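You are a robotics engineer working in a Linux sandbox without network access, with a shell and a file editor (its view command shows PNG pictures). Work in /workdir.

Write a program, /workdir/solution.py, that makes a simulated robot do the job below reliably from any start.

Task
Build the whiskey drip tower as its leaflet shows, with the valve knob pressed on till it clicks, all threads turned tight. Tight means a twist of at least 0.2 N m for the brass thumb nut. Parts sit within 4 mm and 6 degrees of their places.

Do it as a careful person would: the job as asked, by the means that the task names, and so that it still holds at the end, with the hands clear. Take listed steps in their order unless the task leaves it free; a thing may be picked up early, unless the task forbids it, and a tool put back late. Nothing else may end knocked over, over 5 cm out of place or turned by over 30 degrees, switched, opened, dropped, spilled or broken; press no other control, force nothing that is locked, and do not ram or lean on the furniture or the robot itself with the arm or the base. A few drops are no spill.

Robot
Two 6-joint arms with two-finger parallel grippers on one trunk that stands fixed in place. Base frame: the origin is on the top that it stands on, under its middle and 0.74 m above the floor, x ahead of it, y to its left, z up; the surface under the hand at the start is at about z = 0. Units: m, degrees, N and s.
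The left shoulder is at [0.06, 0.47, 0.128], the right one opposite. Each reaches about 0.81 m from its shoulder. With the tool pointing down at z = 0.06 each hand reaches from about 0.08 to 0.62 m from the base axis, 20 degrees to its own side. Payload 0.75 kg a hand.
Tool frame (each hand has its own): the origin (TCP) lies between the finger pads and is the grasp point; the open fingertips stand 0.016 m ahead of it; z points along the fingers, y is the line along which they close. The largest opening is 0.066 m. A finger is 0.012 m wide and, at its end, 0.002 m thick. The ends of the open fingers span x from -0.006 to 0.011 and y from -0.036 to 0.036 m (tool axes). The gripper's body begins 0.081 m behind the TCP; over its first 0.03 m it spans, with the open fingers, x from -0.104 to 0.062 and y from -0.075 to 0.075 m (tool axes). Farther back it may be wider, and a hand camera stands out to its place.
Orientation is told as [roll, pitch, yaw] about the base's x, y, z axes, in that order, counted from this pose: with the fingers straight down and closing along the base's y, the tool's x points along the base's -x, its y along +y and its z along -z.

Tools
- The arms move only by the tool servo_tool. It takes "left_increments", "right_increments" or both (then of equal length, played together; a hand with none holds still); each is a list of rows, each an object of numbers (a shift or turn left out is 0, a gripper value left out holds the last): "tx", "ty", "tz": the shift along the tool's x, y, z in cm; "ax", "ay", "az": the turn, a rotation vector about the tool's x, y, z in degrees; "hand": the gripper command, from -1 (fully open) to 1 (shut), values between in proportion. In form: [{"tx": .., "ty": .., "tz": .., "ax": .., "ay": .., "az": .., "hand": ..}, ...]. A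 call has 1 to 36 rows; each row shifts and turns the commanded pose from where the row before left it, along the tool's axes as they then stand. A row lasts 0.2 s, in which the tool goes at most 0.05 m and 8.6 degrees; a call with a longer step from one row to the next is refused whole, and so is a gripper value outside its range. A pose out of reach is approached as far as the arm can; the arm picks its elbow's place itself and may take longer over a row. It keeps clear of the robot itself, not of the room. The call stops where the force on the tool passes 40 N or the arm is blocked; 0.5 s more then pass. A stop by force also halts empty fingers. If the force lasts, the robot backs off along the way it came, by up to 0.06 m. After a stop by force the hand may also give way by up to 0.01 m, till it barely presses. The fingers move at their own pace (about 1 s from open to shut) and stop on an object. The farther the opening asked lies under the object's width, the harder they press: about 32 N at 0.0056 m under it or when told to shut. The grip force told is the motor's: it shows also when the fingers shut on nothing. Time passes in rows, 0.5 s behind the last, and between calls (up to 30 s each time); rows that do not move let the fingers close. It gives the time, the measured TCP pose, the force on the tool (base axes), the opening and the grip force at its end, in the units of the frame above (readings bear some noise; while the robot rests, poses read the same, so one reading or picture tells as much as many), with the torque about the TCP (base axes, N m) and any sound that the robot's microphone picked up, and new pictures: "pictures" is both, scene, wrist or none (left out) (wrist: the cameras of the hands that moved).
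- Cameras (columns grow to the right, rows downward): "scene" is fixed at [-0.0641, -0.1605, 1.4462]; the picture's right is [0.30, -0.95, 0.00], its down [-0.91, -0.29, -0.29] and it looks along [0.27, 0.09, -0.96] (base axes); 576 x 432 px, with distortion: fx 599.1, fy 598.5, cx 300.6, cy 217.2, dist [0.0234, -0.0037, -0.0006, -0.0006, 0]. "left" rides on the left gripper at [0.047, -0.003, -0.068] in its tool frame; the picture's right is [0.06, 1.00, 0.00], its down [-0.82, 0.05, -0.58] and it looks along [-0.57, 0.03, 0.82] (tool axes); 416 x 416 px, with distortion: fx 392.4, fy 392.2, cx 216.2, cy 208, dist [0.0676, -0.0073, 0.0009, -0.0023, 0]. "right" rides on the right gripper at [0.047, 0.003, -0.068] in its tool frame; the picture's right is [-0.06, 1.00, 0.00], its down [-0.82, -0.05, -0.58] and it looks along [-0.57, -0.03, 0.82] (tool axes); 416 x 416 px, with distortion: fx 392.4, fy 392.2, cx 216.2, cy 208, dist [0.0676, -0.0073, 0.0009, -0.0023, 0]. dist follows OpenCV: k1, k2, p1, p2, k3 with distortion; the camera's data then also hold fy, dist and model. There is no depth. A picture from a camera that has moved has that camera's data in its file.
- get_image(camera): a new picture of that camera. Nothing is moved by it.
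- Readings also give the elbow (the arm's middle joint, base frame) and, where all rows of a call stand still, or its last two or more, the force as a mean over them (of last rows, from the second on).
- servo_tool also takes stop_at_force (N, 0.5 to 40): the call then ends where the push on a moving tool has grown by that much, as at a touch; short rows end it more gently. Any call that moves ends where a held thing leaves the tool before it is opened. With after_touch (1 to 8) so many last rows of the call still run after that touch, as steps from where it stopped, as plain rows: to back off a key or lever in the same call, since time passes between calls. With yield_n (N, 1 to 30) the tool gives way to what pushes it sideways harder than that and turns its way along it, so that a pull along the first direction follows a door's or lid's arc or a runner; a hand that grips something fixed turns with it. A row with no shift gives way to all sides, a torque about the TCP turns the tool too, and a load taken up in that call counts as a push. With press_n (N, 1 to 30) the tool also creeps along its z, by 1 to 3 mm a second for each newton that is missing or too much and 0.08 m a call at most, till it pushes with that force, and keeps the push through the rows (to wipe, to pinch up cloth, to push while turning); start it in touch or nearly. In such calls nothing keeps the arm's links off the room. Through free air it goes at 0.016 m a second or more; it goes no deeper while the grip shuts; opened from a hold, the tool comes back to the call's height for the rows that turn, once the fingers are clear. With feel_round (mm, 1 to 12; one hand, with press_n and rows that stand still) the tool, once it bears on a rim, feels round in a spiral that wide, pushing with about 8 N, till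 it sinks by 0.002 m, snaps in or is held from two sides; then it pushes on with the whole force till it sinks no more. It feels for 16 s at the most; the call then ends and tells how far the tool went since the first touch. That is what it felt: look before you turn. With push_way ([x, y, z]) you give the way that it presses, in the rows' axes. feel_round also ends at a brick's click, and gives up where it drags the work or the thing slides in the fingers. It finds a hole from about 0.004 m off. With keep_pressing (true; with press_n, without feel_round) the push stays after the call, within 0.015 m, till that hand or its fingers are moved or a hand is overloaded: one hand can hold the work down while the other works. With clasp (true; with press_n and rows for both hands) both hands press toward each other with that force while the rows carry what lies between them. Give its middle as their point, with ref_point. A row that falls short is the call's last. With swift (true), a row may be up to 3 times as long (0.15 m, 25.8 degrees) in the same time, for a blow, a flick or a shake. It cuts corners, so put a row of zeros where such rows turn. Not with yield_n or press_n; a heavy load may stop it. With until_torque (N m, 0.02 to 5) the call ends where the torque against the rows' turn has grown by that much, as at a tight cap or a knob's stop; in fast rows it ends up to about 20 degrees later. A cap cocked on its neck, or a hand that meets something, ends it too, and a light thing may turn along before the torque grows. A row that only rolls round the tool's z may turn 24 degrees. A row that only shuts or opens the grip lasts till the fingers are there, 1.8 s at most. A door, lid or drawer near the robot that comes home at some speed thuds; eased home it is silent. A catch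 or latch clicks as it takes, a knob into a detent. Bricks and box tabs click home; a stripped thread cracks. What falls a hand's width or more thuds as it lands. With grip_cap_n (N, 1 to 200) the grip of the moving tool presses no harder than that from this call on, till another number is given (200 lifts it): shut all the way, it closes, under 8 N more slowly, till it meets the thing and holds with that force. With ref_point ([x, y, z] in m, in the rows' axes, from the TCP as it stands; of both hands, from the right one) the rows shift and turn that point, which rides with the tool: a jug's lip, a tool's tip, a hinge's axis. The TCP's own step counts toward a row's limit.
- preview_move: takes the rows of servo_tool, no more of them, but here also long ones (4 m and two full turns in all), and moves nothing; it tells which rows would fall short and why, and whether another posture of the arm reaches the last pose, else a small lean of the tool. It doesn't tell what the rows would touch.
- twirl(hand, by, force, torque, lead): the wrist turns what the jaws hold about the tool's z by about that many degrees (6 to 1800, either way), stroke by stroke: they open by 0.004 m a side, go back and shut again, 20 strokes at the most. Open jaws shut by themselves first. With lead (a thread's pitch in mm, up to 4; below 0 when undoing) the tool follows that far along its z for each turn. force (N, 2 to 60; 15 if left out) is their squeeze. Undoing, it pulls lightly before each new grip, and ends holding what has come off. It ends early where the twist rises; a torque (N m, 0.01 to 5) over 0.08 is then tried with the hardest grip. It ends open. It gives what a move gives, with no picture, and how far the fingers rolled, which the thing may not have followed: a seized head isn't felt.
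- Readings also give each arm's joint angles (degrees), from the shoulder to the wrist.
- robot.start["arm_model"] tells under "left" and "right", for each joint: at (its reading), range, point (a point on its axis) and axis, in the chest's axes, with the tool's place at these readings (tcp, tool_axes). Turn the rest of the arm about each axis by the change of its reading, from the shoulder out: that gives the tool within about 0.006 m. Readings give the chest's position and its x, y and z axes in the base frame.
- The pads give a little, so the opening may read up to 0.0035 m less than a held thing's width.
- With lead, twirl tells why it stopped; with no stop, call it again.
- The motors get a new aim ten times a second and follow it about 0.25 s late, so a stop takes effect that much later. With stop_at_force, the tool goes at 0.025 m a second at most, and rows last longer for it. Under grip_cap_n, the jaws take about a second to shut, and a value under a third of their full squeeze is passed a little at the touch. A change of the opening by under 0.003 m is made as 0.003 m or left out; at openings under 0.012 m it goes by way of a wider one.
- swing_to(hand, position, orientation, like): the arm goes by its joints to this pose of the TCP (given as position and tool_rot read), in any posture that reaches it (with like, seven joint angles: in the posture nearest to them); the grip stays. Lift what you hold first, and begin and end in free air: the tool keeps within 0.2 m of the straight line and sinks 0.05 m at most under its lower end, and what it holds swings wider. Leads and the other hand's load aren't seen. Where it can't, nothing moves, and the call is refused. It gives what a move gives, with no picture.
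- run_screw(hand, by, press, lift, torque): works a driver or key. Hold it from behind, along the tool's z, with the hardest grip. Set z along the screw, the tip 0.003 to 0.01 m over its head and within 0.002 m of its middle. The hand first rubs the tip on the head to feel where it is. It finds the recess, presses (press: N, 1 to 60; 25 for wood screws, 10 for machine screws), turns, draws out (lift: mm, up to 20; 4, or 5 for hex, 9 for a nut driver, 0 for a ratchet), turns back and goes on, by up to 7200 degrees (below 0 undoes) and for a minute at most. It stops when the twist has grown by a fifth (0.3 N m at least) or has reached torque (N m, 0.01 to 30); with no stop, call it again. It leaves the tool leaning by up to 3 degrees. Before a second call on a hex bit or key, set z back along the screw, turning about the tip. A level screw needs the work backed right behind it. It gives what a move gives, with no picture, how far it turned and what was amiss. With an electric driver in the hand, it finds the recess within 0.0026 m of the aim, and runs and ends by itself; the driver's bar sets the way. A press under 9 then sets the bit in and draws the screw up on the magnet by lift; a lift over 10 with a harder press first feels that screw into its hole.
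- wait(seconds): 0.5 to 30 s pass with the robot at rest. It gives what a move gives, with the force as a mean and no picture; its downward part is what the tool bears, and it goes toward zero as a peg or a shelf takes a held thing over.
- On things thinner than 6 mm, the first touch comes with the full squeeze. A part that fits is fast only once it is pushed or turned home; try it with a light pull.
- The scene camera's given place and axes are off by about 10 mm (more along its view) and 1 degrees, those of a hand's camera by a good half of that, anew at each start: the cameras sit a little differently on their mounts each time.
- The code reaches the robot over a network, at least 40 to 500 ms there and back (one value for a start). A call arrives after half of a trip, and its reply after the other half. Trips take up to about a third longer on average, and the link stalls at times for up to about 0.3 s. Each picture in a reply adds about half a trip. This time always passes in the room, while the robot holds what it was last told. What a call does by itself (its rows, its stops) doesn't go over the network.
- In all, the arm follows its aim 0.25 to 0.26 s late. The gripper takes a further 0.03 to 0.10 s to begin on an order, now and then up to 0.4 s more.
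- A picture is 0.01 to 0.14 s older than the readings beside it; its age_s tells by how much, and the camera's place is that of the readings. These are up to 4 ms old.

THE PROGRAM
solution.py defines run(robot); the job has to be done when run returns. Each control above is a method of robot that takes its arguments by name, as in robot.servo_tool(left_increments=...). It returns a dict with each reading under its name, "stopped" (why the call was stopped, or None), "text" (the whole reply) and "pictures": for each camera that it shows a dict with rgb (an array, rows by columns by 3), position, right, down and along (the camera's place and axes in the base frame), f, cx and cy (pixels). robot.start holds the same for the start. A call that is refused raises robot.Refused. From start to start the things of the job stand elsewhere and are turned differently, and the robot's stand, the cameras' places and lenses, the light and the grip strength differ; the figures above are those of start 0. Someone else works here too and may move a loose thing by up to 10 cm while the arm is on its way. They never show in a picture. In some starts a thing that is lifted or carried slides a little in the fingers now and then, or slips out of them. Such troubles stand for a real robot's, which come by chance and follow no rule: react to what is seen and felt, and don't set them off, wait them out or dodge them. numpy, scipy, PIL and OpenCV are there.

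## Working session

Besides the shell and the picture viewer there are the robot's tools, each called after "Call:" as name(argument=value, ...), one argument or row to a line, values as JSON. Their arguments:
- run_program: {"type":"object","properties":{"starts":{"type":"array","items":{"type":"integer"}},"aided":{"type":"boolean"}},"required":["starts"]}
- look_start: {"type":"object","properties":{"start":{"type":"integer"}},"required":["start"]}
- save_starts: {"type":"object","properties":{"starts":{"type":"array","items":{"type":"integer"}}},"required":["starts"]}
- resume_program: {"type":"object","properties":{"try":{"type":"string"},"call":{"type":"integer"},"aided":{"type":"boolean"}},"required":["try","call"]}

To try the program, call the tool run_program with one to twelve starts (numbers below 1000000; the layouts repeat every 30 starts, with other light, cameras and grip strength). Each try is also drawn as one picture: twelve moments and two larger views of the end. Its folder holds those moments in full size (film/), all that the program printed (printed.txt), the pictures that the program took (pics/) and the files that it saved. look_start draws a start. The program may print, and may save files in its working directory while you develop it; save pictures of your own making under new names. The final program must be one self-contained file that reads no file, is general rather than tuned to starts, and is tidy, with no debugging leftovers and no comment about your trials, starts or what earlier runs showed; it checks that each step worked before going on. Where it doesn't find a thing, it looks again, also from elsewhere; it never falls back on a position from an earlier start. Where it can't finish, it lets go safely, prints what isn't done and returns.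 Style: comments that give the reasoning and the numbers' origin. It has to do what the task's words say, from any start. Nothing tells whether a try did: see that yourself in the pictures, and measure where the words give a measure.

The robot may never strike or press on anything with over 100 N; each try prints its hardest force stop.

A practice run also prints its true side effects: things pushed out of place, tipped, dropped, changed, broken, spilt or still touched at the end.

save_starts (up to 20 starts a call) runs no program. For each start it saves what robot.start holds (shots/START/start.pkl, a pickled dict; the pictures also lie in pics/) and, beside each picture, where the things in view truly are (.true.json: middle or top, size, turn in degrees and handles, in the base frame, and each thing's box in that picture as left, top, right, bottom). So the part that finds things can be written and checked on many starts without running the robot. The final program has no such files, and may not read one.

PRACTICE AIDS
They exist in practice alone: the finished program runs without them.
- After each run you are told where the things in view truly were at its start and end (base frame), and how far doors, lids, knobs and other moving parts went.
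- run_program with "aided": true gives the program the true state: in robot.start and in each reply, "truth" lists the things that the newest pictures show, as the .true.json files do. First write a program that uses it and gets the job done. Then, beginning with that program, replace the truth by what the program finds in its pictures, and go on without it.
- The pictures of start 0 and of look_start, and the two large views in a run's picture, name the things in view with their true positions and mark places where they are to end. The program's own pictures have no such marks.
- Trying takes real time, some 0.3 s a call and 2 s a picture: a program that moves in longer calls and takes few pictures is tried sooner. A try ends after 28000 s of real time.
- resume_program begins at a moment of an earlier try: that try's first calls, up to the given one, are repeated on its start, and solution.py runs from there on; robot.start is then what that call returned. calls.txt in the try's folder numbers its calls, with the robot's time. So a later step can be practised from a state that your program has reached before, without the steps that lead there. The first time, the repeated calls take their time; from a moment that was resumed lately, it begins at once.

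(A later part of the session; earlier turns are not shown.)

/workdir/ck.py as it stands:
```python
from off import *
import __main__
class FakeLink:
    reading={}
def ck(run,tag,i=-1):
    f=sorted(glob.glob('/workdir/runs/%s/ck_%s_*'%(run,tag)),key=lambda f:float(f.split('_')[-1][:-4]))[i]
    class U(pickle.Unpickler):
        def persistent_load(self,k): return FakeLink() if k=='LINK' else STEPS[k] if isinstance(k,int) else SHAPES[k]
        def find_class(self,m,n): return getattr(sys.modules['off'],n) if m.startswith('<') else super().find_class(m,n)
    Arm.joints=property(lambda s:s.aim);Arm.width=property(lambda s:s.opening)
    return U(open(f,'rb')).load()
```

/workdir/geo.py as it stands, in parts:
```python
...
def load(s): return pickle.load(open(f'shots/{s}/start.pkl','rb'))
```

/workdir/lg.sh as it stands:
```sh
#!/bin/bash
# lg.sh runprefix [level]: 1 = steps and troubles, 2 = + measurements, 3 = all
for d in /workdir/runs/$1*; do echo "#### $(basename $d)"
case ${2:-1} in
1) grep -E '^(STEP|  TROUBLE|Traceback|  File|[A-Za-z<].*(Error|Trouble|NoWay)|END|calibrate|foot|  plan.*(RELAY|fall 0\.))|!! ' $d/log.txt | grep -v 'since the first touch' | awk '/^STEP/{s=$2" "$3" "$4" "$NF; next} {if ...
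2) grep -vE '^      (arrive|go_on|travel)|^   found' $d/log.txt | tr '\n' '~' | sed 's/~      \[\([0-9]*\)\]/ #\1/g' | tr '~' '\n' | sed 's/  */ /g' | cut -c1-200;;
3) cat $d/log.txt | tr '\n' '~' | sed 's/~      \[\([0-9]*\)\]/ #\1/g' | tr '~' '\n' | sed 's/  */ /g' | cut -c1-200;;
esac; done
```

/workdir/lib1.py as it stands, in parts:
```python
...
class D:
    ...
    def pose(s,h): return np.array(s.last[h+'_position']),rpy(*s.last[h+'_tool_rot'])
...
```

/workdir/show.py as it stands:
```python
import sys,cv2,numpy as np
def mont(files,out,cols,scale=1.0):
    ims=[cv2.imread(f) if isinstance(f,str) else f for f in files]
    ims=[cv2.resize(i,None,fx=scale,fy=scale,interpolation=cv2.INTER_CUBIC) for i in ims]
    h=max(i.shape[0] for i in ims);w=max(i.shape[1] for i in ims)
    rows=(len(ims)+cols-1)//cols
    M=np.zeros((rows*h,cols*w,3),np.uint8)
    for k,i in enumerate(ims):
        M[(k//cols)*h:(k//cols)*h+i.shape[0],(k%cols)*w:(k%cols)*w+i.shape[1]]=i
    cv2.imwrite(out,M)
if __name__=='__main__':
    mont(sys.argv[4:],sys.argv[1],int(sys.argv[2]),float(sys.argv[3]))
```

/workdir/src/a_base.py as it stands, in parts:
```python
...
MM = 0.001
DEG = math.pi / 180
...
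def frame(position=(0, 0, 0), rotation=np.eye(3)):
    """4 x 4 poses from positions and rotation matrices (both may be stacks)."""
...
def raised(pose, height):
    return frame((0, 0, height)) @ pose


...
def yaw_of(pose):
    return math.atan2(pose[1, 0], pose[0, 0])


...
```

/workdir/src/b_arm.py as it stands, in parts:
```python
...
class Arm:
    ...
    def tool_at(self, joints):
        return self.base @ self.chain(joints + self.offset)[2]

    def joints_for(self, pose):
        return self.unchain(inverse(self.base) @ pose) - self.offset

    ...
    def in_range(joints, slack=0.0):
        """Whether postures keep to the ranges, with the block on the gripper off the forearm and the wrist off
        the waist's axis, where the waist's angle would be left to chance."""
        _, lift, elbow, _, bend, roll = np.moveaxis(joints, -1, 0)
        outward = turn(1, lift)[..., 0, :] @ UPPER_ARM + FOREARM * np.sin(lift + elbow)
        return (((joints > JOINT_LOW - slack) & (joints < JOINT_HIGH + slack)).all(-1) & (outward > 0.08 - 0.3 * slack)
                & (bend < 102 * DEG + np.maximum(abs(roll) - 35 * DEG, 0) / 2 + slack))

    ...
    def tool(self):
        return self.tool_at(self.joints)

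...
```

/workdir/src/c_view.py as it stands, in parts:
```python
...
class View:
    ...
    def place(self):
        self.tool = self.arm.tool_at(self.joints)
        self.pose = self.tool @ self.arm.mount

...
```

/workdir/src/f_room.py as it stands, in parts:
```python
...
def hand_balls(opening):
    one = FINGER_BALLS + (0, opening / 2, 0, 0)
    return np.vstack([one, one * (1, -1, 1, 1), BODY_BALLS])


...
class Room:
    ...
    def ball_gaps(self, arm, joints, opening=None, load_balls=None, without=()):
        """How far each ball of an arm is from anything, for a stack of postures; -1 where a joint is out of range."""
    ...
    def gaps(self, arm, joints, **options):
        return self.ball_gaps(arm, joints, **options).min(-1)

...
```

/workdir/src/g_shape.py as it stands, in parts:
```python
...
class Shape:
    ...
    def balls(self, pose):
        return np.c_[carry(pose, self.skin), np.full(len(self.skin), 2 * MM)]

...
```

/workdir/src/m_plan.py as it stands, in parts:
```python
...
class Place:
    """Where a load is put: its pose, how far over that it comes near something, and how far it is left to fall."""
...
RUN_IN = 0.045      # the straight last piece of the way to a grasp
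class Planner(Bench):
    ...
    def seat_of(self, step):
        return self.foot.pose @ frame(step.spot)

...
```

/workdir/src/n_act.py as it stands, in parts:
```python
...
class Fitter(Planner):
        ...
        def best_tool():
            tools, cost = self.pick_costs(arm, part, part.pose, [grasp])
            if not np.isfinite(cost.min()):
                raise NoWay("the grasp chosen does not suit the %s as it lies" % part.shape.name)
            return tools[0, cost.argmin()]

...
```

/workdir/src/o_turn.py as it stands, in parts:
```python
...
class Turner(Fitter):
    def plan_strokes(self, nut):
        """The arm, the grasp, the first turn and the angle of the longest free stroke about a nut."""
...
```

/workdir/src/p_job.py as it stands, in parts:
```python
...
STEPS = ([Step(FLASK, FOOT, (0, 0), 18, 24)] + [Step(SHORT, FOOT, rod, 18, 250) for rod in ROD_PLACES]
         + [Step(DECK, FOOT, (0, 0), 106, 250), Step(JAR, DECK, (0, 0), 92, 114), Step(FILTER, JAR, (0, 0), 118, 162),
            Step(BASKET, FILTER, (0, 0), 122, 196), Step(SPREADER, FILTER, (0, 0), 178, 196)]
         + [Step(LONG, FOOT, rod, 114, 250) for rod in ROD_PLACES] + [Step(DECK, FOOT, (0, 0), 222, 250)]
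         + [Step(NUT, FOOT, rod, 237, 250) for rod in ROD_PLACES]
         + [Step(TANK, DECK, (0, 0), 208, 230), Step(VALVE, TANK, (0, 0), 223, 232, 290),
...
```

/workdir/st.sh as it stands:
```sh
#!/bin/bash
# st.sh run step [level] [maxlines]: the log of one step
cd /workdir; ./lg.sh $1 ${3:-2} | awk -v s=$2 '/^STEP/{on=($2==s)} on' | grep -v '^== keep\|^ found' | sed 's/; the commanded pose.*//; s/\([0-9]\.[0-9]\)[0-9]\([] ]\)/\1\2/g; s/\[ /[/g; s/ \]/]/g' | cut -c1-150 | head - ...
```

```bash
cd /workdir; ./lg.sh 040 1 | cut -c1-150 | grep -v '^calibrate\|^foot' | awk '!(/TROUBLE/ && $0==p){print} {p=$0}' | head -230
```

```text
#### 040_start60
[5 clear spice t=755]
  TROUBLE no free way for the right arm
[5 clear spice t=788]
      !! t=807 stopped in row 19 (right hand): the force on the tool passed its limit at 49 N (the readings are from after the stop); the commanded po
  TROUBLE the right arm was stopped: stopped in row 19 (right hand): the force on the tool passed its limit at 49 N (the readings are from after the s
[5 clear spice t=807]
  TROUBLE the clear spice jar is not where it was
[5 clear spice t=854]
  TROUBLE the clear spice jar is nowhere to be seen
[5 clear spice t=1144]
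  TROUBLE the clear spice jar is nowhere to be seen
[5 clear spice t=1438]
  TROUBLE no grasp suits the clear spice jar
END t=1502 real 1613
#### 040_start61
[7 spice basket t=931]
  TROUBLE the spice basket cannot be put there as it is held
[7 spice basket t=1013]
  TROUBLE the spice basket cannot be put there as it is held
[12 walnut tower t=1603]
  plan left lean 31 w 44.4 cost 3.3 fall 0.0 from [398.2  162.82  20.21] ('RELAY', array([260., 150.,   8.]))
[13 brass thumb t=1737]
  TROUBLE no free way for the right arm
[13 brass thumb t=1815]
  TROUBLE no free way for the right arm
[13 brass thumb t=1817]
  TROUBLE no free way for the right arm
[13 brass thumb t=1820]
  TROUBLE no free way for the right arm
[13 brass thumb t=1822]
  TROUBLE no free way for the right arm
[13 brass thumb t=1824]
  TROUBLE no free way for the right arm
END t=1813 real 2281
#### 040_start62
[5 clear spice t=759]
  TROUBLE the clear spice jar is not on its seat
[7 spice basket t=1119]
  TROUBLE the spice basket is not where it was
[7 spice basket t=1136]
  TROUBLE the spice basket cannot be put there as it is held
[13 brass thumb t=1939]
      !! t=2368 stopped in row 4 (right hand): the torque grew by the amount asked; the commanded pose is now the measured one stopped in row 4 (right
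  TROUBLE the right arm was stopped: stopped in row 4 (right hand): the torque grew by the amount asked; the commanded pose is now the measured one
[19 black valve t=3682]
  TROUBLE the black valve knob does not go on
[19 black valve t=4003]
  TROUBLE the black valve knob does not go on
[19 black valve t=4312]
  TROUBLE the black valve knob does not go on
[19 black valve t=4616]
  TROUBLE the black valve knob is not where it was
[19 black valve t=4642]
  TROUBLE the black valve knob does not go on
[19 black valve t=4951]
  TROUBLE the black valve knob does not go on
END t=5272 real 11336
#### 040_start63
[0 catch flask t=223]
      !! t=285 stopped in row 6 (right hand): the held thing left the tool; the commanded pose is now the measured one heard: thud | stopped in row 6 
  TROUBLE the right arm was stopped: stopped in row 6 (right hand): the held thing left the tool; the commanded pose is now the measured one
[0 catch flask t=285]
  plan right lean -64 w 56.0 cost 4.1 fall 0.0 from [128.41 -95.59  26.51] ('RELAY', array([ 260., -250.,    8.]))
[7 spice basket t=1059]
  TROUBLE the spice basket cannot be put there as it is held
[7 spice basket t=1092]
  TROUBLE the spice basket is not where it was
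[7 spice basket t=1124]
  TROUBLE the spice basket cannot be put there as it is held
[7 spice basket t=1255]
  TROUBLE the spice basket cannot be put there as it is held
[7 spice basket t=1309]
  TROUBLE the spice basket is not where it was
[7 spice basket t=1324]
  TROUBLE the spice basket cannot be put there as it is held
END t=1446 real 1716
#### 040_start64
[5 clear spice t=706]
  TROUBLE no free way for the right arm
[5 clear spice t=734]
      !! t=748 stopped in row 7 (right hand): the held thing left the tool; the commanded pose is now the measured one stopped in row 7 (right hand): 
  TROUBLE the right arm was stopped: stopped in row 7 (right hand): the held thing left the tool; the commanded pose is now the measured one
[5 clear spice t=748]
  TROUBLE no grasp suits the clear spice jar
[5 clear spice t=772]
  TROUBLE no grasp suits the clear spice jar
[5 clear spice t=779]
  TROUBLE no grasp suits the clear spice jar
[5 clear spice t=784]
  TROUBLE no grasp suits the clear spice jar
END t=772 real 1041
#### 040_start65
[7 spice basket t=988]
  TROUBLE the spice basket cannot be put there as it is held
[13 brass thumb t=1823]
  TROUBLE no free way for the right arm
[13 brass thumb t=1914]
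  TROUBLE no free way for the right arm
[13 brass thumb t=1917]
  TROUBLE no free way for the right arm
[13 brass thumb t=1920]
  TROUBLE no free way for the right arm
[13 brass thumb t=1923]
  TROUBLE no free way for the right arm
[13 brass thumb t=1926]
  TROUBLE no free way for the right arm
END t=1913 real 2350
#### 040_start67
[15 brass thumb t=2642]
      !! t=2778  heard: thud
      !! t=2780  heard: thud, thud
  TROUBLE the brass thumb nut is not on its seat
[15 brass thumb t=2789]
  TROUBLE no grasp suits the brass thumb nut
[15 brass thumb t=2973]
  TROUBLE no grasp suits the brass thumb nut
[15 brass thumb t=2991]
  TROUBLE no grasp suits the brass thumb nut
[15 brass thumb t=3004]
  TROUBLE no grasp suits the brass thumb nut
[15 brass thumb t=3017]
  TROUBLE no grasp suits the brass thumb nut
END t=2973 real 5125
#### 040_start68
[5 clear spice t=704]
  TROUBLE no free way for the right arm
[6 stem filter t=851]
  TROUBLE the stem filter is not where it was
[8 drip spreader t=1087]
  TROUBLE the drip spreader is not on its seat
[8 drip spreader t=1235]
  TROUBLE the drip spreader is not on its seat
[8 drip spreader t=1436]
  TROUBLE the drip spreader is not on its seat
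[8 drip spreader t=1620]
  TROUBLE the drip spreader is not on its seat
[8 drip spreader t=1821]
  TROUBLE the drip spreader is not on its seat
[15 brass thumb t=3416]
  TROUBLE the brass thumb nut is not where it was
[19 black valve t=4127]
  TROUBLE no grasp suits the black valve knob
[19 black valve t=4131]
  TROUBLE no grasp suits the black valve knob
[19 black valve t=4149]
  TROUBLE no grasp suits the black valve knob
[19 black valve t=4166]
  TROUBLE no grasp suits the black valve knob
[19 black valve t=4183]
  TROUBLE no grasp suits the black valve knob
[19 black valve t=4201]
  TROUBLE no grasp suits the black valve knob
END t=4131 real 7850
#### 040_start69
[4 walnut tower t=638]
      !! t=803 stopped in row 12 (left hand): the force on the tool passed its limit at 43 N (the readings are from after the stop); the commanded pos
      !! t=808 stopped in row 8 (left hand): the force on the tool passed its limit at 40 N (the readings are from after the stop); the commanded pose
      !! t=809 stopped in row 5 (left hand): the force on the tool passed its limit at 44 N (the readings are from after the stop); the commanded pose
  TROUBLE the left arm was stopped: stopped in row 5 (left hand): the force on the tool passed its limit at 44 N (the readings are from after the stop
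[4 walnut tower t=809]
  TROUBLE the walnut tower deck is nowhere to be seen
[4 walnut tower t=1097]
  TROUBLE the walnut tower deck is nowhere to be seen
[4 walnut tower t=1384]
  TROUBLE the walnut tower deck is nowhere to be seen
[4 walnut tower t=1668]
  TROUBLE the walnut tower deck is nowhere to be seen
[4 walnut tower t=1956]
  TROUBLE the walnut tower deck is nowhere to be seen
END t=2242 real 2291
#### 040_start70
[5 clear spice t=664]
  TROUBLE the clear spice jar is not on its seat
[5 clear spice t=803]
  TROUBLE no grasp suits the clear spice jar
[5 clear spice t=855]
  TROUBLE no grasp suits the clear spice jar
[5 clear spice t=865]
  TROUBLE no grasp suits the clear spice jar
[5 clear spice t=872]
  TROUBLE no grasp suits the clear spice jar
[5 clear spice t=880]
  TROUBLE no grasp suits the clear spice jar
END t=855 real 1027
#### 040_start73
[2 short copper t=405]
      !! t=542  heard: thud
[12 walnut tower t=1335]
  TROUBLE the walnut tower deck is not on its seat
[13 brass thumb t=1563]
  TROUBLE no free way for the left arm
[13 brass thumb t=1640]
  TROUBLE no free way for the left arm
[13 brass thumb t=1643]
  TROUBLE no free way for the left arm
[13 brass thumb t=1645]
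  TROUBLE no free way for the left arm
[13 brass thumb t=1648]
  TROUBLE no free way for the left arm
[13 brass thumb t=1650]
  TROUBLE no free way for the left arm
END t=1639 real 2032
#### 040_start77
[4 walnut tower t=646]
  plan left lean -24 w 43.4 cost 4.6 fall 0.0 from [439.6  299.82  19.36] ('RELAY', array([ 120., -130.,    0.]))
  TROUBLE the grasp chosen does not suit the walnut tower deck as it lies
[4 walnut tower t=718]
  plan left lean -16 w 43.4 cost 4.7 fall 0.0 from [442.65 147.73  19.39] ('RELAY', array([ 120., -130.,    0.]))
  TROUBLE the walnut tower deck cannot be put there as it is held
[4 walnut tower t=749]
  TROUBLE the walnut tower deck cannot be put there as it is held
[4 walnut tower t=751]
  TROUBLE the walnut tower deck cannot be put there as it is held
[4 walnut tower t=753]
  TROUBLE the walnut tower deck cannot be put there as it is held
[4 walnut tower t=755]
  TROUBLE the walnut tower deck cannot be put there as it is held
END t=749 real 871
```

```bash
cd /workdir; cat off.py | head -50; for r in 61 63 65; do ./st.sh 040_start$r 7 2 26; done
```

```text
# offline helpers: rebuild arms and views from a dump
import glob,pickle,time,sys
for _f in sorted(glob.glob('/workdir/src/[a-y]_*.py')): exec(compile(open(_f).read(),_f,'exec'))
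from show import mont
np.set_printoptions(precision=2,suppress=True,linewidth=220)
def load_views(run):
    D=pickle.load(open(run+'/views.pkl','rb'));arms={};V=[]
    for d in D:
        if d['name'] not in arms:
            a=Arm.__new__(Arm);a.name=d['name'];a.side=1. if a.name=='right' else -1.;a.shoulder=np.array([.06,-.47*a.side,.128]);a.offset=np.zeros(6);a.base=np.eye(4);a.told_mount=a.mount=d['told'];a.load=None;a.opening=OPEN;arms[a.name]=a
        v=View.__new__(View);v.__dict__.update(d);v.arm=arms[d['name']];V.append(v)
        if 'cal' in d: v.arm.offset,v.arm.base,v.arm.mount=d['cal']
    return arms,V
def bgr(v,s=1): return cv2.resize(v.rgb[...,::-1],None,fx=s,fy=s,interpolation=cv2.INTER_CUBIC)
def overlay(v,shape,pose,s=3,h=None,col=(0,255,0),im=None):
    p,_,d=shape.edges(carry(inverse(pose),v.eye));uv=v.project(carry(pose,p))
    im=bgr(v,s) if im is None else im
    for (x,y),k,c in zip(uv,d,v.clear_at(uv)):
        if c: cv2.circle(im,(int((x+.5)*s),int((y+.5)*s)),1,col if k else (255,0,255),-1)
    if h is None: return im
    c=(v.project(carry(pose,shape.middle))+.5)*s
    return cv2.getRectSubPix(im,(h,h),tuple(map(float,c)))
def ortho(V,z,p=1.5):
    x,y=np.meshgrid(np.arange(-50,850,p),np.arange(-700,700,p),indexing='ij');P=np.stack([x,y,0*x+z],-1)[::-1,::-1]*MM;acc=0;w=0
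    for v in V:
        uv=v.project(P);m=v.clear_at(uv)*unit(v.eye-P)[...,2]**8
        acc=acc+m[...,None]*sample(v.rgb,uv)[...,::-1];w=w+m
    im=(acc/(w[...,None]+1e-9)).astype(np.uint8)
    for yy in range(-600,601,100):
        for xx in range(0,801,100): cv2.circle(im,(int((700-yy)/p),int((850-xx)/p)),2,(255,0,0),-1)
    return im
def say(*a): pass
def shot(*a): pass
SHAPES={s.name:s for s in list(globals().values()) if isinstance(s,Shape)}
def load_shot(run,n):
    D,G=pickle.load(open(glob.glob('runs/%s*'%run)[-1]+'/dbg/%03d.pkl'%n,'rb'));V=[]
    for d in D:
        a=Arm.__new__(Arm);a.name=d['name'];a.offset,a.base,a.mount=d['cal'];v=View.__new__(View);v.__dict__.update(d);v.arm=a;V.append(v)
    return V,[(SHAPES[n],p) for n,p in G]
STEP 7 spice basket t=931
 plan right lean -64 w 49.4 cost 1.3 fall 0 from [252.2 -343.6 7.6] 
 refit [-0.2 0.6 -0.4] z 7.2 tilt 0.2 score 0.8 0.7 #44
 refit [-0.1 0.0 -0.1] z 7.0 tilt 0.5 score 0.8 0.8 #45
 gripped 48.4 33.0 [0.9 -1.0 -1.1]
 in hand [0.3 0.4 -1.0] [-0.1 0.1 0.2] score 0.6 0.6 0 #46
 measure: load-entry [0.6 -2.7 12.4] tilt [-0.2 -0.0] seat moved [-0.8 2.5 -0.9] scores 0.8 0.5 [-19, -59, -140] #47
 press [0.3 -0.1 0.1] F [-0.3 -3. 10.7]
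 in hand [-0.4 0.2 -1.6] [0.1 0.2 -0.3] score 0.4 0.4 0 #48
 press [0.0 -0.0 0.0] F [0. 1. 6.]
 press [0.2 0.1 -0.2] F [-1.4 0.2 10.1]
 lowered to 4.7
 TROUBLE the spice basket cannot be put there as it is held
STEP 7 spice basket t=1013
 in hand [0.0 0.1 -0.3] [-0.0 0.1 0.0] score 0.4 0.4 0 #49
 press [0. 0. 0.] F [1.5 0. 3.4]
 refit [-1.2 0.5 -1.4] z 7.8 tilt 1.0 score 0.6 0.6 #50
 plan right lean -64 w 49.4 cost 1.3 fall 0 from [198.9 -209.8 7.8] 
 refit [0.1 -0.3 -0.5] z 7.3 tilt 0.1 score 0.8 0.8 #51
 refit [0.7 -0.3 -0.6] z 6.7 tilt 0.1 score 0.8 0.7 #52
 gripped 48.4 33.0 [-0.9 -0.8 -1.1]
 in hand [0.1 0.3 -1.4] [-0.3 0.1 0.6] score 0.7 0.7 0 #53
 measure: load-entry [1.7 -0.7 12.8] tilt [-0.3 -0.4] seat moved [-2.8 0.9 -0.9] scores 0.8 0.5 [-18, -60, -141] #54
 tower [0.2 0.0 0.] yaw 0.0 1831
 measure: load-entry [1.5 -0.9 12.7] tilt [-0.2 -0.3] seat moved [-2.8 1.0 -0.9] scores 0.8 0.5 [-18, -60, -141] #55
 press [0.5 0.2 -1.1] F [-0.6 0.9 6.]
STEP 7 spice basket t=1059
 plan right lean -72 w 49.4 cost 2.7 fall 0 from [548.3 -344.8 5.2] 
 refit [-2.3 -1.1 0.4] z 5.7 tilt 17.0 score 0.7 0.7 #46
 refit [0.3 0.1 -0.2] z 5.4 tilt 16.3 score 0.7 0.7 #47
 gripped 48.3 32.9 [0.2 0.1 -0.7]
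 in hand [-0.4 -0.0 -0.4] [0.1 -0.1 -0.3] score 0.7 0.7 0 #48
 TROUBLE the spice basket cannot be put there as it is held
STEP 7 spice basket t=1092
 in hand [0.0 0.0 -0.1] [0.0 -0.1 -0.2] score 0.7 0.7 0 #49
 press [0.1 0.1 -0.5] F [-0.7 -0.8 4.2]
 refit [-1.4 1.1 1.6] z 8.9 tilt 4.3 score 0.5 0.5 #50
 plan right lean -72 w 49.4 cost 2.5 fall 0 from [258.4 -209.9 8.8] 
 refit [-0.6 -2.4 1.7] z 10.7 tilt 3.2 score 0.2 0.2 #51
 TROUBLE the spice basket is not where it was
STEP 7 spice basket t=1124
 plan right lean -72 w 49.4 cost 2.6 fall 0 from [325.9 -237.8 7.5] 
 refit [0.2 -0.1 -0.2] z 7.3 tilt 0.2 score 0.8 0.7 #52
 refit [-0.1 -0.0 0.1] z 7.4 tilt 0.0 score 0.7 0.7 #53
 gripped 48.3 33.1 [-0.2 -0.4 -0.3]
 in hand [0.8 -0.0 -1.2] [-0.2 0.1 0.7] score 0.6 0.6 0 #54
 measure: load-entry [2.6 -0.5 11.3] tilt [0.1 0.0] seat moved [-1.9 2.1 -0.8] scores 0.8 0.6 [35, -40, -141] #55
 tower [-0.0 -0.1 0.] yaw 0.0 930
 measure: load-entry [2.5 -0.7 11.2] tilt [0.0 0.1] seat moved [-1.8 2.3 -0.7] scores 0.8 0.6 [35, -40, -140] #56
 press [0.4 -1.6 -0.0] F [-0.3 -0.9 11.6]
 in hand [0.4 0.4 -1.0] [-0.1 0.2 0.2] score 0.6 0.6 0 #57
 press [0.3 -1.8 -0.8] F [-1.4 -2.7 13.9]
STEP 7 spice basket t=988
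 plan right lean -72 w 49.4 cost 2.9 fall 0 from [441.8 -483.2 -0.0] 
 refit [0.4 -0.1 -0.6] z -0.7 tilt 0.1 score 0.7 0.7 #40
 refit [-0.1 0.2 0.2] z -0.5 tilt 0.2 score 0.7 0.8 #41
 gripped 47.7 33.2 [0.1 -0.1 -1.7]
 TROUBLE the spice basket cannot be put there as it is held
STEP 7 spice basket t=1023
 in hand [-0. -0.6 -0.1] [-0.3 -0.0 1.1] score 0.4 0.4 0 #42
 in hand [2.0 0.3 0.1] [0.2 -1.2 -0.7] score 0.7 0.7 2 #43
 press [-0. 0.1 0.] F [-0.6 -1. 3.]
 refit [-0.1 -1.3 -5.6] z 0.2 tilt 1.2 score 0.7 0.7 #44
 plan right lean -72 w 49.4 cost 2.5 fall 0 from [139.7 70.1 0.2] 
 refit [-0.5 2.0 -1.3] z -1.1 tilt 0.9 score 0.6 0.7 #45
 refit [0.1 -0.6 0.8] z -0.3 tilt 0.4 score 0.7 0.7 #46
 gripped 48.5 33.1 [1.0 0.1 -0.2]
 in hand [0.2 -0.2 -0.2] [-0.0 0.0 0.2] score 0.7 0.7 0 #47
 measure: load-entry [1.5 -0.9 12.7] tilt [-0.0 0.2] seat moved [-1.9 1.6 -0.6] scores 0.8 0.6 [20, -39, -140] #48
 press [0.6 0.4 -1.9] F [-0.8 -1.6 6.3]
 lowered to 1.9
 inspect [0. 0. 0.] tilt 0.0 score 0.0 #49
 inspect [1.0 -0.7 1.3] tilt 3.4 score 0.6 #50
```

```bash
cd /workdir; cat > t23.py <<'E'
from ck import *
for run in ('040_start60','040_start64','040_start68'):
    b,_=ck(run,'trouble',0)
    arm=[a for a in b.arms if a.load][0]
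    step=STEPS[5];place=Place(b.seat_of(step),step.clear,0,True)
    near,cost=b.best_tool(arm,place)
    goal=arm.joints_for(raised(near,place.entry+.026))
    lb=arm.load.shape.balls(arm.hold)
    print(run,arm.name,arm.grasp.lean,'cost',cost,'start',arm.joints/DEG,'goal',goal/DEG,arm.tool[:3,3],near[:3,3],'foot',b.foot.pose[:3,3],yaw_of(b.foot.pose)/DEG)
    g=b.room.ball_gaps(arm,[arm.joints,goal],load_balls=lb);print(g.min(1)/MM,g.argmin(1),len(hand_balls(.05)),len(lb))
    for up in (0,.03,.06,.11,.18,.26):
        for name,e in(('s',arm.tool),('g',arm.tool_at(goal))):
            q=arm.joints_for(raised(e,up));print('  ',name,up,q/DEG,arm.in_range(q),b.room.gaps(arm,np.nan_to_num(q),load_balls=lb)/MM)
E
python3 t23.py
```

```text
040_start60 right -72 cost 1.367436886648396 start [104.68  13.08 127.82 -49.26  95.56 149.75] goal [  43.43   17.57   98.03   96.8    33.35 -110.85] [ 0.16 -0.24  0.11] [0.4  0.   0.16] foot [ 0.41  0.01 -0.  ] -86.53202541912408
[42.01  3.48] [69  7] 64 133
   s 0 [104.68  13.08 127.82 -49.26  95.56 149.75] True 42.010162353515625
   g 0 [  43.43   17.57   98.03   96.8    33.35 -110.85] True 3.4844643548130985
   s 0.03 [104.66   8.39 126.59 -49.88  99.37 145.17] True 68.9820368885994
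   g 0.03 [  43.43   15.34   95.17   89.06   33.12 -101.59] True 4.5368132293224335
   s 0.06 [104.64   4.21 124.75 -50.84 103.16 140.42] True 82.56741046905518
   g 0.06 [ 43.42  13.57  91.73  81.2   33.6  -92.18] True 11.551011458039284
   s 0.11 [104.61  -1.48 120.42 -53.19 109.27 132.12] True 82.94649600982666
   g 0.11 [ 43.41  11.72  84.62  68.78  36.01 -77.06] True 28.762085691094395
   s 0.18 [104.56  -6.68 111.85 -58.15 116.96 119.67] True 21.200760900974274
   g 0.18 [ 43.4   11.74  71.19  54.37  42.55 -58.52] True 79.75602555274963
   s 0.26 [104.5   -8.76  98.6  -66.28 124.03 103.82] False 10.74723869562149
   g 0.26 [ 43.38  17.31  47.07  42.26  55.12 -40.27] True 153.8360606431961
040_start64 right -72 cost 1.3846915208903559 start [ 67.95  14.11 124.09 -96.64  60.93 137.96] goal [  47.34   11.98  106.79   97.25   36.06 -114.24] [ 0.38 -0.17  0.12] [ 0.34 -0.    0.16] foot [ 0.34  0.   -0.  ] -79.96709870825421
[27.92  3.56] [47  7] 64 133
   s 0 [ 67.95  14.11 124.09 -96.64  60.93 137.96] True 27.923167020082474
   g 0 [  47.34   11.98  106.79   97.25   36.06 -114.24] True 3.5586758628487583
   s 0.03 [ 67.95   9.74 122.72 -93.5   60.6  131.43] True 30.573927134275436
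   g 0.03 [  47.34    9.47  103.95   89.99   35.56 -105.24] True 4.769645735621452
   s 0.06 [ 67.95   5.87 120.76 -90.28  60.58 124.77] True 30.58595982193947
   g 0.06 [ 47.34   7.45 100.56  82.57  35.74 -96.06] True 11.29402044415474
   s 0.11 [ 67.94   0.64 116.25 -84.97  61.28 113.69] True 31.458255171775818
   g 0.11 [ 47.34   5.21  93.65  70.69  37.6  -81.19] True 27.162477701902386
   s 0.18 [ 67.93  -4.05 107.44 -78.16  63.68  98.77] True 70.45139026641846
   g 0.18 [ 47.34   4.61  81.01  56.67  43.16 -62.74] True 79.5054252743721
   s 0.26 [ 67.92  -5.65  93.8  -71.73  68.11  82.84] True 127.97603416442871
   g 0.26 [ 47.34   8.34  60.41  44.85  53.53 -44.95] True 153.70467710494995
040_start68 right -72 cost 1.309579012297726 start [ 65.89  14.13 124.5  -94.82  61.71 134.39] goal [  42.27   18.92   96.45   91.44   43.42 -110.85] [ 0.38 -0.17  0.12] [0.37 0.01 0.15] foot [ 0.38  0.02 -0.  ] -76.53995865746914
[46.13  3.61] [68  7] 64 133
   s 0 [ 65.89  14.13 124.5  -94.82  61.71 134.39] True 46.13047498464584
   g 0 [  42.27   18.92   96.45   91.44   43.42 -110.85] True 3.607806853950023
   s 0.03 [ 65.92   9.78 123.13 -91.61  61.29 127.85] True 57.6041157245636
   g 0.03 [  42.29   16.73   93.59   86.     43.62 -103.43] True 4.481239348649979
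   s 0.06 [ 65.95   5.92 121.18 -88.3   61.19 121.17] True 57.60253620147705
   g 0.06 [ 42.31  15.    90.14  80.55  44.32 -95.94] True 10.402308881282806
   s 0.11 [ 66.01   0.69 116.67 -82.83  61.78 110.03] True 58.64887338876724
   g 0.11 [ 42.34  13.21  82.99  71.82  46.63 -83.66] True 27.10518459975719
   s 0.18 [ 66.08  -3.98 107.87 -75.77  64.08  95.01] True 76.32309395074844
   g 0.18 [ 42.38  13.35  69.39  61.02  52.28 -67.37] True 79.46265149116516
   s 0.26 [ 66.16  -5.58  94.22 -69.09  68.48  78.98] True 123.26127696037292
   g 0.26 [ 42.42  19.4   44.33  50.85  63.34 -48.86] True 153.67442774772644
```

```bash
cd /workdir; cat > t23.py <<'E'
from ck import *
for run in ('040_start61','040_start65','040_start73'):
    b,_=ck(run,'trouble',-2)
    nut=b.placed[STEPS[13]]
    arm,grasp,first,span=b.plan_strokes(nut)
    t=nut.pose@first@grasp.tool
    goal=arm.joints_for(t@frame((0,0,-RUN_IN)))
    print(run,arm.name,grasp.lean,span/DEG,'start',arm.joints/DEG,'goal',goal/DEG,arm.joints_for(t)/DEG,'nut',nut.pose[:3,3],'foot',b.foot.pose[:3,3],yaw_of(b.foot.pose)/DEG,arm.in_range(goal))
    g=b.room.ball_gaps(arm,[arm.joints,goal]);print(g.min(1)/MM,g.argmin(1))
    for up in (0,.03,.06,.11,.18,.26):
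        q=arm.joints_for(raised(arm.tool_at(goal),up));print('  ',up,q/DEG,arm.in_range(q),b.room.gaps(arm,np.nan_to_num(q))/MM)
    print(b.room.gaps(arm,np.linspace(arm.joints,goal,20))/MM)
E
python3 t23.py
```

```text
040_start61 right -31 119.99999999999999 start [ 15.92 -19.41  91.67  -5.31  96.03  11.03] goal [54.22   nan   nan   nan   nan   nan] [55.19   nan   nan   nan   nan   nan] nut [ 0.31 -0.06  0.24] foot [ 0.36 -0.06 -0.  ] 88.25979199070476 False
[  945. -1000.] [72  0]
   0 [nan nan nan nan nan nan] False -1000.0
   0.03 [nan nan nan nan nan nan] False -1000.0
   0.06 [nan nan nan nan nan nan] False -1000.0
   0.11 [nan nan nan nan nan nan] False -1000.0
   0.18 [nan nan nan nan nan nan] False -1000.0
   0.26 [nan nan nan nan nan nan] False -1000.0
[-1000. -1000. -1000. -1000. -1000. -1000. -1000. -1000. -1000. -1000. -1000. -1000. -1000. -1000. -1000. -1000. -1000. -1000. -1000. -1000.]
040_start65 right -44 97.49999999999999 start [ 16.63 -19.59  91.1   -6.92  98.34  15.39] goal [70.02   nan   nan   nan   nan   nan] [ 66.79  43.69  27.51 -45.96  91.71  65.95] nut [ 0.43 -0.01  0.24] foot [ 0.38  0.01 -0.  ] -105.77480603755482 False
[  945. -1000.] [72  0]
   0 [nan nan nan nan nan nan] False -1000.0
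   0.03 [nan nan nan nan nan nan] False -1000.0
   0.06 [nan nan nan nan nan nan] False -1000.0
   0.11 [nan nan nan nan nan nan] False -1000.0
   0.18 [nan nan nan nan nan nan] False -1000.0
   0.26 [nan nan nan nan nan nan] False -1000.0
[-1000. -1000. -1000. -1000. -1000. -1000. -1000. -1000. -1000. -1000. -1000. -1000. -1000. -1000. -1000. -1000. -1000. -1000. -1000. -1000.]
040_start73 left -44 119.99999999999999 start [ 12.64 -19.89  91.39  -1.9  100.1   13.46] goal [88.44   nan   nan   nan   nan   nan] [86.27   nan   nan   nan   nan   nan] nut [0.19 0.01 0.24] foot [ 0.25 -0.   -0.  ] 77.91675493336139 False
[  945. -1000.] [72  0]
   0 [nan nan nan nan nan nan] False -1000.0
   0.03 [nan nan nan nan nan nan] False -1000.0
   0.06 [nan nan nan nan nan nan] False -1000.0
   0.11 [nan nan nan nan nan nan] False -1000.0
   0.18 [nan nan nan nan nan nan] False -1000.0
   0.26 [nan nan nan nan nan nan] False -1000.0
[-1000. -1000. -1000. -1000. -1000. -1000. -1000. -1000. -1000. -1000. -1000. -1000. -1000. -1000. -1000. -1000. -1000. -1000. -1000. -1000.]
```

```bash
cd /workdir; ./st.sh 040_start62 19 3 60
```

```text
STEP 19 black valve knob t=3682
 plan right lean -38 w 22.0 cost 0.4 fall 0 from [547.1 -441.2 1.1] 
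 refit [0.1 -0.1 0.9] z 2.1 tilt 9.2 score 0.6 0.6 #191
 refit [0.2 0.5 1.3] z 3.4 tilt 13.1 score 0.5 0.4 #192
 arrive [4.3 0.4 4.1]
 arrive [0.2 0.1 -0.3]
 go_on [0.6 -1.4 0.6] F [-2.9 -0.4 1.2]
 gripped 20.8 33.2 [-0.0 1.4 -1.2]
 in hand [1.1 -0.2 0.8] [0.1 -0.0 -0.1] score 0.4 0.4 0 #193
 in hand [3.4 0.0 1.] [-0.1 -79.2 -0.0] score 0.4 0.5 2 #194
 arrive [-2.5 -0.9 -3.8]
 arrive [-0.2 -0.5 0.7]
 measure: load-entry [0.4 0.8 9.5] tilt [0.1 -0.0] seat moved [-0.7 0.3 0.8] scores 0.5 0.5 [101, -80, 0] #195
 arrive [0.7 -0.1 -0.9]
 arrive [0.4 0.3 -0.6]
 go_on [2.4 -0.7 -10.] F [3.8 4.6 8.]
 press [-0. -0.1 -0.] F [4.1 3.1 8.6]
 press [-0.2 -0.3 -0.1] F [3.8 4.2 8.8]
 in hand [0.1 0.0 -0.2] [0.0 -0.0 0.0] score 0.4 0.4 0 #196
 arrive [0.4 -0.0 -0.3]
 measure: load-entry [0.2 -0.8 13.5] tilt [-1.1 1.4] seat moved [-1.3 1.1 -0.4] scores 0.5 0.6 [39, -60, -141] #197
 arrive [0.0 -0.9 0.7]
 arrive [0.1 1.8 0.0]
 arrive [-0.1 0.5 -0.9]
 go_on [0.3 1.9 -11.9] F [3.7 5.5 8.4]
 press [-0.1 -0.1 -0.] F [2.5 2.5 4.2]
 press [-0.0 -0.1 -0.1] F [2.8 4.4 9.6]
 !! t=3852 the right tool went since the first touch: [0.0007, 0.0033, 0.0]
 press [0.4 3.2 -0.2] F [1. 1.1 9.5]
 in hand [-0.1 -0.1 0.2] [0.1 -0.0 0.1] score 0.4 0.4 0 #198
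 arrive [0.3 -5.9 8.9]
 arrive [-1.2 -1.1 1.6]
 arrive [-0.0 -0.4 2.8]
 measure: load-entry [-0.0 -1.1 8.1] tilt [-0.7 1.1] seat moved [-0.6 2.1 0.3] scores 0.5 0.6 [44, -60, -140] #199
 arrive [0.0 0.6 -1.8]
 go_on [-0.5 1.1 -10.6] F [2.7 5.3 7.9]
 press [-0.1 0. 0.] F [1.9 5.4 8.5]
 press [0.0 0.1 -0.0] F [2.1 4.2 8.9]
 !! t=3908 the right tool went since the first touch: [-0.0006, 0.0004, -0.0002]
 press [-0.7 0.3 -0.4] F [-1.7 -4.4 6.7]
 in hand [0.1 -0.1 -0.3] [0.3 -0.1 0.3] score 0.4 0.4 0 #200
 in hand [0.2 -0.0 -0.4] [0.0 -0.5 0.0] score 0.5 0.5 2 #201
 arrive [-2.3 -2.2 4.9]
 arrive [-1.1 -1.0 -0.4]
 arrive [0.6 -0.3 -0.2]
 measure: load-entry [-1.9 1.1 11.2] tilt [0.9 0.2] seat moved [0.2 1.5 0.5] scores 0.5 0.5 [109, -40, -120] #202
 arrive [-0.8 1.8 0.2]
 arrive [0.4 -0.2 -0.5]
 go_on [2.2 0.9 -10.6] F [5.2 4.6 7.5]
 press [-0.1 0. -0.] F [2.5 3.4 5.9]
 press [-0.2 -0.3 -0.1] F [4.4 3.8 8.9]
 !! t=4001 the right tool went since the first touch: [0.0006, 0.0019, -0.0001]
 press [0.5 1.9 -0.4] F [-2.3 -5.5 6.2]
 TROUBLE the black valve knob does not go on
STEP 19 black valve knob t=4003
 in hand [0.0 0.0 -0.0] [0.0 -0.0 0.0] score 0.4 0.4 0 #203
 arrive [-2.5 2.6 3.2]
 arrive [0.3 0.1 0.0]
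 go_on [0.8 0.0 -1.7] F [-1.9 -1.4 6.2]
 press [0.0 0.2 0.0] F [1.2 2.2 4.]
```

```bash
cd /workdir; cat show.py; r=runs/040_start62; python3 - <<'E'
import cv2,numpy as np,glob
r='/workdir/runs/040_start62/dbg/'
ims=[cv2.imread(glob.glob(r+'%03d_*.jpg'%n)[0]) for n in (192,194,195)]
out=[]
for im in ims:
    row=np.hstack([im[125:375,500*i+125:500*i+375] for i in range(im.shape[1]//500)]);row=cv2.resize(row,None,fx=1.6,fy=1.6,interpolation=cv2.INTER_CUBIC)
    out.append(np.pad(row,((0,0),(0,1200-row.shape[1]),(0,0))))
cv2.imwrite('/workdir/v/a.png',np.vstack(out))
E
ls $r; grep -i knob $r/printed.txt | head
```

```text
import sys,cv2,numpy as np
def mont(files,out,cols,scale=1.0):
    ims=[cv2.imread(f) if isinstance(f,str) else f for f in files]
    ims=[cv2.resize(i,None,fx=scale,fy=scale,interpolation=cv2.INTER_CUBIC) for i in ims]
    h=max(i.shape[0] for i in ims);w=max(i.shape[1] for i in ims)
    rows=(len(ims)+cols-1)//cols
    M=np.zeros((rows*h,cols*w,3),np.uint8)
    for k,i in enumerate(ims):
        M[(k//cols)*h:(k//cols)*h+i.shape[0],(k%cols)*w:(k%cols)*w+i.shape[1]]=i
    cv2.imwrite(out,M)
if __name__=='__main__':
    mont(sys.argv[4:],sys.argv[1],int(sys.argv[2]),float(sys.argv[3]))
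calls.txt
ck_done0_359.9.pkl
ck_done10_1731.7.pkl
ck_done11_1821.3.pkl
ck_done12_1938.9.pkl
ck_done13_2431.3.pkl
ck_done14_2893.1.pkl
ck_done15_3394.4.pkl
ck_done16_3477.6.pkl
ck_done17_3557.9.pkl
ck_done18_3681.7.pkl
ck_done1_466.4.pkl
ck_done2_563.1.pkl
ck_done3_667.9.pkl
ck_done4_758.6.pkl
ck_done5_1038.0.pkl
ck_done6_1119.0.pkl
ck_done7_1455.0.pkl
ck_done8_1531.5.pkl
ck_done9_1641.0.pkl
ck_done_246.7.pkl
ck_trouble_1136.0.pkl
ck_trouble_1317.5.pkl
ck_trouble_2368.4.pkl
ck_trouble_4002.7.pkl
ck_trouble_4312.2.pkl
ck_trouble_4615.5.pkl
ck_trouble_4642.1.pkl
ck_trouble_4951.0.pkl
ck_trouble_5243.6.pkl
ck_trouble_900.3.pkl
dbg
film
film.png
log.txt
pics
printed.txt
solution.py
track.pkl
views.pkl
```

View /workdir/v/a.png

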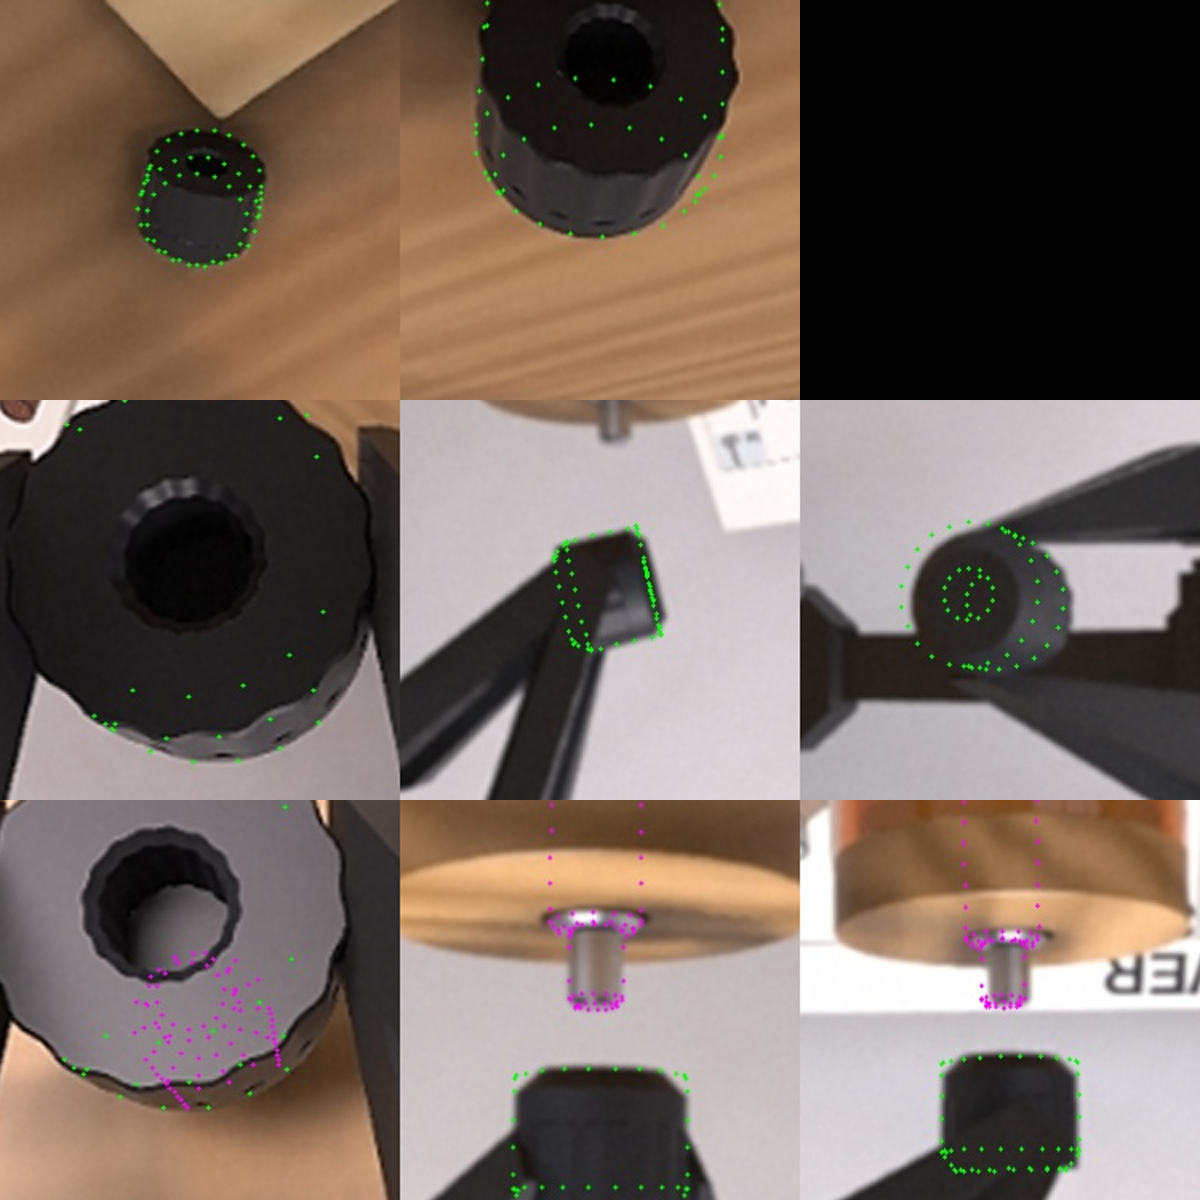

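```bash
cd /workdir; ls shots | tr '\n' ' '; ls shots/2 shots/2/pics; python3 - <<'E'
import json,glob
f=glob.glob('/workdir/shots/2/**/*scene*.true.json',recursive=True)[0]
d=json.load(open(f));print(type(d)); 
for t in (d if isinstance(d,list) else d.get('things',d)): print(str(t)[:260])
E
head -c 1500 runs/040_start62/printed.txt; grep -n found runs/040_start62/log.txt | head -30
```

```text
0 1 10 11 12 13 14 15 16 17 18 19 2 20 21 22 23 24 25 26 27 28 29 3 30 31 32 33 34 35 36 37 38 39 4 5 6 7 8 9 shots/2:
pics
start.pkl

shots/2/pics:
000_left.json
000_left.png
000_left.true.json
000_right.json
000_right.png
000_right.true.json
000_scene.json
000_scene.png
000_scene.true.json
<class 'dict'>
{'name': 'tower foot', 'centre': [0.369, -0.007, 0.125], 'size': [0.18, 0.16, 0.25], 'yaw': -94.0, 'tilt': 0, 'foot_top_z': [0.0, 0.25], 'box': [208, 129, 329, 287]}
{'name': 'catch flask', 'centre': [0.294, -0.273, 0.042], 'size': [0.056, 0.056, 0.068], 'yaw': -168.0, 'tilt': 0, 'foot_top_z': [0.008, 0.076], 'box': [371, 198, 397, 234]}
{'name': 'short copper spacer', 'centre': [0.275, 0.175, 0.052], 'size': [0.016, 0.016, 0.088], 'yaw': -90.0, 'tilt': 0, 'foot_top_z': [0.008, 0.096], 'box': [215, 257, 226, 309]}
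{'name': 'long black spacer', 'centre': [0.325, 0.2, 0.062], 'size': [0.016, 0.016, 0.108], 'yaw': -90.0, 'tilt': 0, 'foot_top_z': [0.008, 0.116], 'box': [183, 241, 195, 303]}
{'name': 'short copper spacer', 'centre': [0.275, 0.225, 0.052], 'size': [0.016, 0.016, 0.088], 'yaw': -90.0, 'tilt': 0, 'foot_top_z': [0.008, 0.096], 'box': [188, 267, 201, 321]}
{'name': 'long black spacer', 'centre': [0.325, 0.25, 0.062], 'size': [0.016, 0.016, 0.108], 'yaw': -90.0, 'tilt': 0, 'foot_top_z': [0.008, 0.116], 'box': [155, 250, 168, 313]}
{'name': 'short copper spacer', 'centre': [0.275, 0.275, 0.052], 'size': [0.016, 0.016, 0.088], 'yaw': -90.0, 'tilt': 0, 'foot_top_z': [0.008, 0.096], 'box': [158, 277, 174, 333]}
{'name': 'long black spacer', 'centre': [0.325, 0.3, 0.062], 'size': [0.016, 0.016, 0.108], 'yaw': -90.0, 'tilt': 0, 'foot_top_z': [0.008, 0.116], 'box': [130, 260, 143, 326]}
{'name': 'walnut tower deck', 'centre': [0.458, 0.366, 0.024], 'size': [0.136, 0.123, 0.008], 'yaw': -90.0, 'tilt': 0, 'foot_top_z': [0.02, 0.028], 'box': [2, 270, 85, 331]}
{'name': 'walnut tower deck', 'centre': [0.458, 0.214, 0.024], 'size': [0.136, 0.123, 0.008], 'yaw': -90.0, 'tilt': 0, 'foot_top_z': [0.02, 0.028], 'box': [133, 245, 185, 291]}
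{'name': 'clear spice jar', 'centre': [0.194, -0.01, 0.035], 'size': [0.058, 0.058, 0.07], 'yaw': 159.0, 'tilt': 0, 'foot_top_z': [0.0, 0.07], 'box': [318, 248, 352, 292]}
{'name': 'stem filter', 'centre': [0.557, -0.354, 0.044], 'size': [0.05, 0.05, 0.078], 'yaw': -114.0, 'tilt': 15, 'foot_top_z': [-0.002, 0.09], 'box': [319, 162, 336, 195]}
{'name': 'spice basket', 'centre': [0.184, -0.099, 0.028], 'size': [0.05, 0.05, 0.056], 'yaw': 10.0, 'tilt': 0, 'foot_top_z': [0.0, 0.056], 'box': [357, 243, 387, 283]}
{'name': 'drip spreader', 'centre': [0.221, -0.38, 0.013], 'size': [0.054, 0.054, 0.016], 'yaw': -133.0, 'tilt': 10, 'foot_top_z': [-0.002, 0.027], 'box': [436, 218, 446, 233]}
{'name': 'amber whiskey tank', 'centre': [0.198, -0.274, 0.041], 'size': [0.058, 0.058, 0.082], 'yaw': 42.0, 'tilt': 0, 'foot_top_z': [0.0, 0.082], 'box': [407, 205, 438, 247]}
{'name': 'valve rod', 'centre': [0.49, -0.27, 0.057], 'size': [0.012, 0.012, 0.091], 'yaw': -90.0, 'tilt': 0, 'foot_top_z': [0.011, 0.102], 'box': [316, 168, 322, 201]}
3:   found drip spreader [ 219.95 -383.65    4.74] tilt 11 score 0.70
4:   found walnut tower deck [455.66 206.94  20.07] tilt 0 score 0.69
5:   found ring stand [ 390.64 -175.75    8.31] tilt 0 score 0.69
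6:   found tank lid [ 436.19 -444.49    3.76] tilt 11 score 0.68
7:   found brass thumb nut [197.86 169.02  -0.14] tilt 2 score 0.68
8:   found brass thumb nut [366.61 386.24   7.59] tilt 5 score 0.68
9:   found ring stand [ 389.53 -275.8     7.93] tilt 1 score 0.67
10:   found long black spacer [330.97 195.33   8.14] tilt 0 score 0.66
11:   found long black spacer [332.   295.37   7.77] tilt 0 score 0.65
12:   found walnut tower deck [457.51 359.09  19.68] tilt 0 score 0.65
13:   found long black spacer [331.58 244.76   8.3 ] tilt 0 score 0.64
14:   found short copper spacer [280.52 170.61   8.02] tilt 0 score 0.64
15:   found brass thumb nut [158.03 254.73  -0.56] tilt 2 score 0.63
16:   found spice basket [ 186.35 -101.74   -0.23] tilt 0 score 0.62
17:   found stem filter [ 545.43 -362.2     3.95] tilt 14 score 0.62
18:   found short copper spacer [281.03 220.99   8.05] tilt 0 score 0.60
19:   found amber whiskey tank [ 196.86 -276.99   -0.55] tilt 0 score 0.59
20:   found catch flask [ 293.1  -277.94    8.8 ] tilt 0 score 0.59
21:   found short copper spacer [281.86 271.08   7.65] tilt 0 score 0.58
22:   found black valve knob [ 547.16 -441.2     1.14] tilt 7 score 0.57
23:   found clear spice jar [197.4  -13.18  -0.18] tilt 0 score 0.56
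24:   found valve rod in its holder [ 489.36 -277.03    7.22] tilt 0 score 0.50
259:   found clear spice jar [362.41 -25.6   97.84] tilt 12 score 0.41
322:   found spice basket [118.26 -96.98  -0.12] tilt 0 score 0.67
1402:   found black valve knob [ 281.26 -189.98   10.32] tilt 7 score 0.69
```

```bash
cd /workdir; python3 - <<'E'
import json,glob
for s in range(40):
    seen={}
    for f in glob.glob('/workdir/shots/%d/pics/*.true.json'%s):
        for t in json.load(open(f))['things']:
            seen[(t['name'],tuple(t['centre']))]=t
    big=[(t['name'].split()[-1],t['tilt'],t['centre'][2]) for t in seen.values() if t.get('tilt',0)>19]
    kn=[(t['centre'],t['tilt']) for t in seen.values() if 'knob' in t['name']]
    print(s,len(seen),big,kn)
E
```

```text
0 16 [] []
1 16 [] []
2 16 [] []
3 16 [] []
4 16 [] []
5 16 [] []
6 16 [('tank', 90, 0.037)] []
7 16 [] []
8 16 [] []
9 16 [] []
10 16 [] []
11 16 [] []
12 16 [] []
13 16 [] []
14 16 [] []
15 16 [] []
16 16 [] []
17 16 [] []
18 16 [] []
19 16 [] []
20 16 [('jar', 42, 0.032)] []
21 16 [] []
22 16 [] []
23 16 [] []
24 16 [] []
25 16 [] []
26 16 [] []
27 16 [] []
28 16 [] []
29 16 [] []
30 16 [] []
31 16 [] []
32 16 [] []
33 16 [] []
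34 16 [] []
35 16 [] []
36 16 [('tank', 90, 0.037)] []
37 16 [] []
38 16 [] []
39 16 [] []
```

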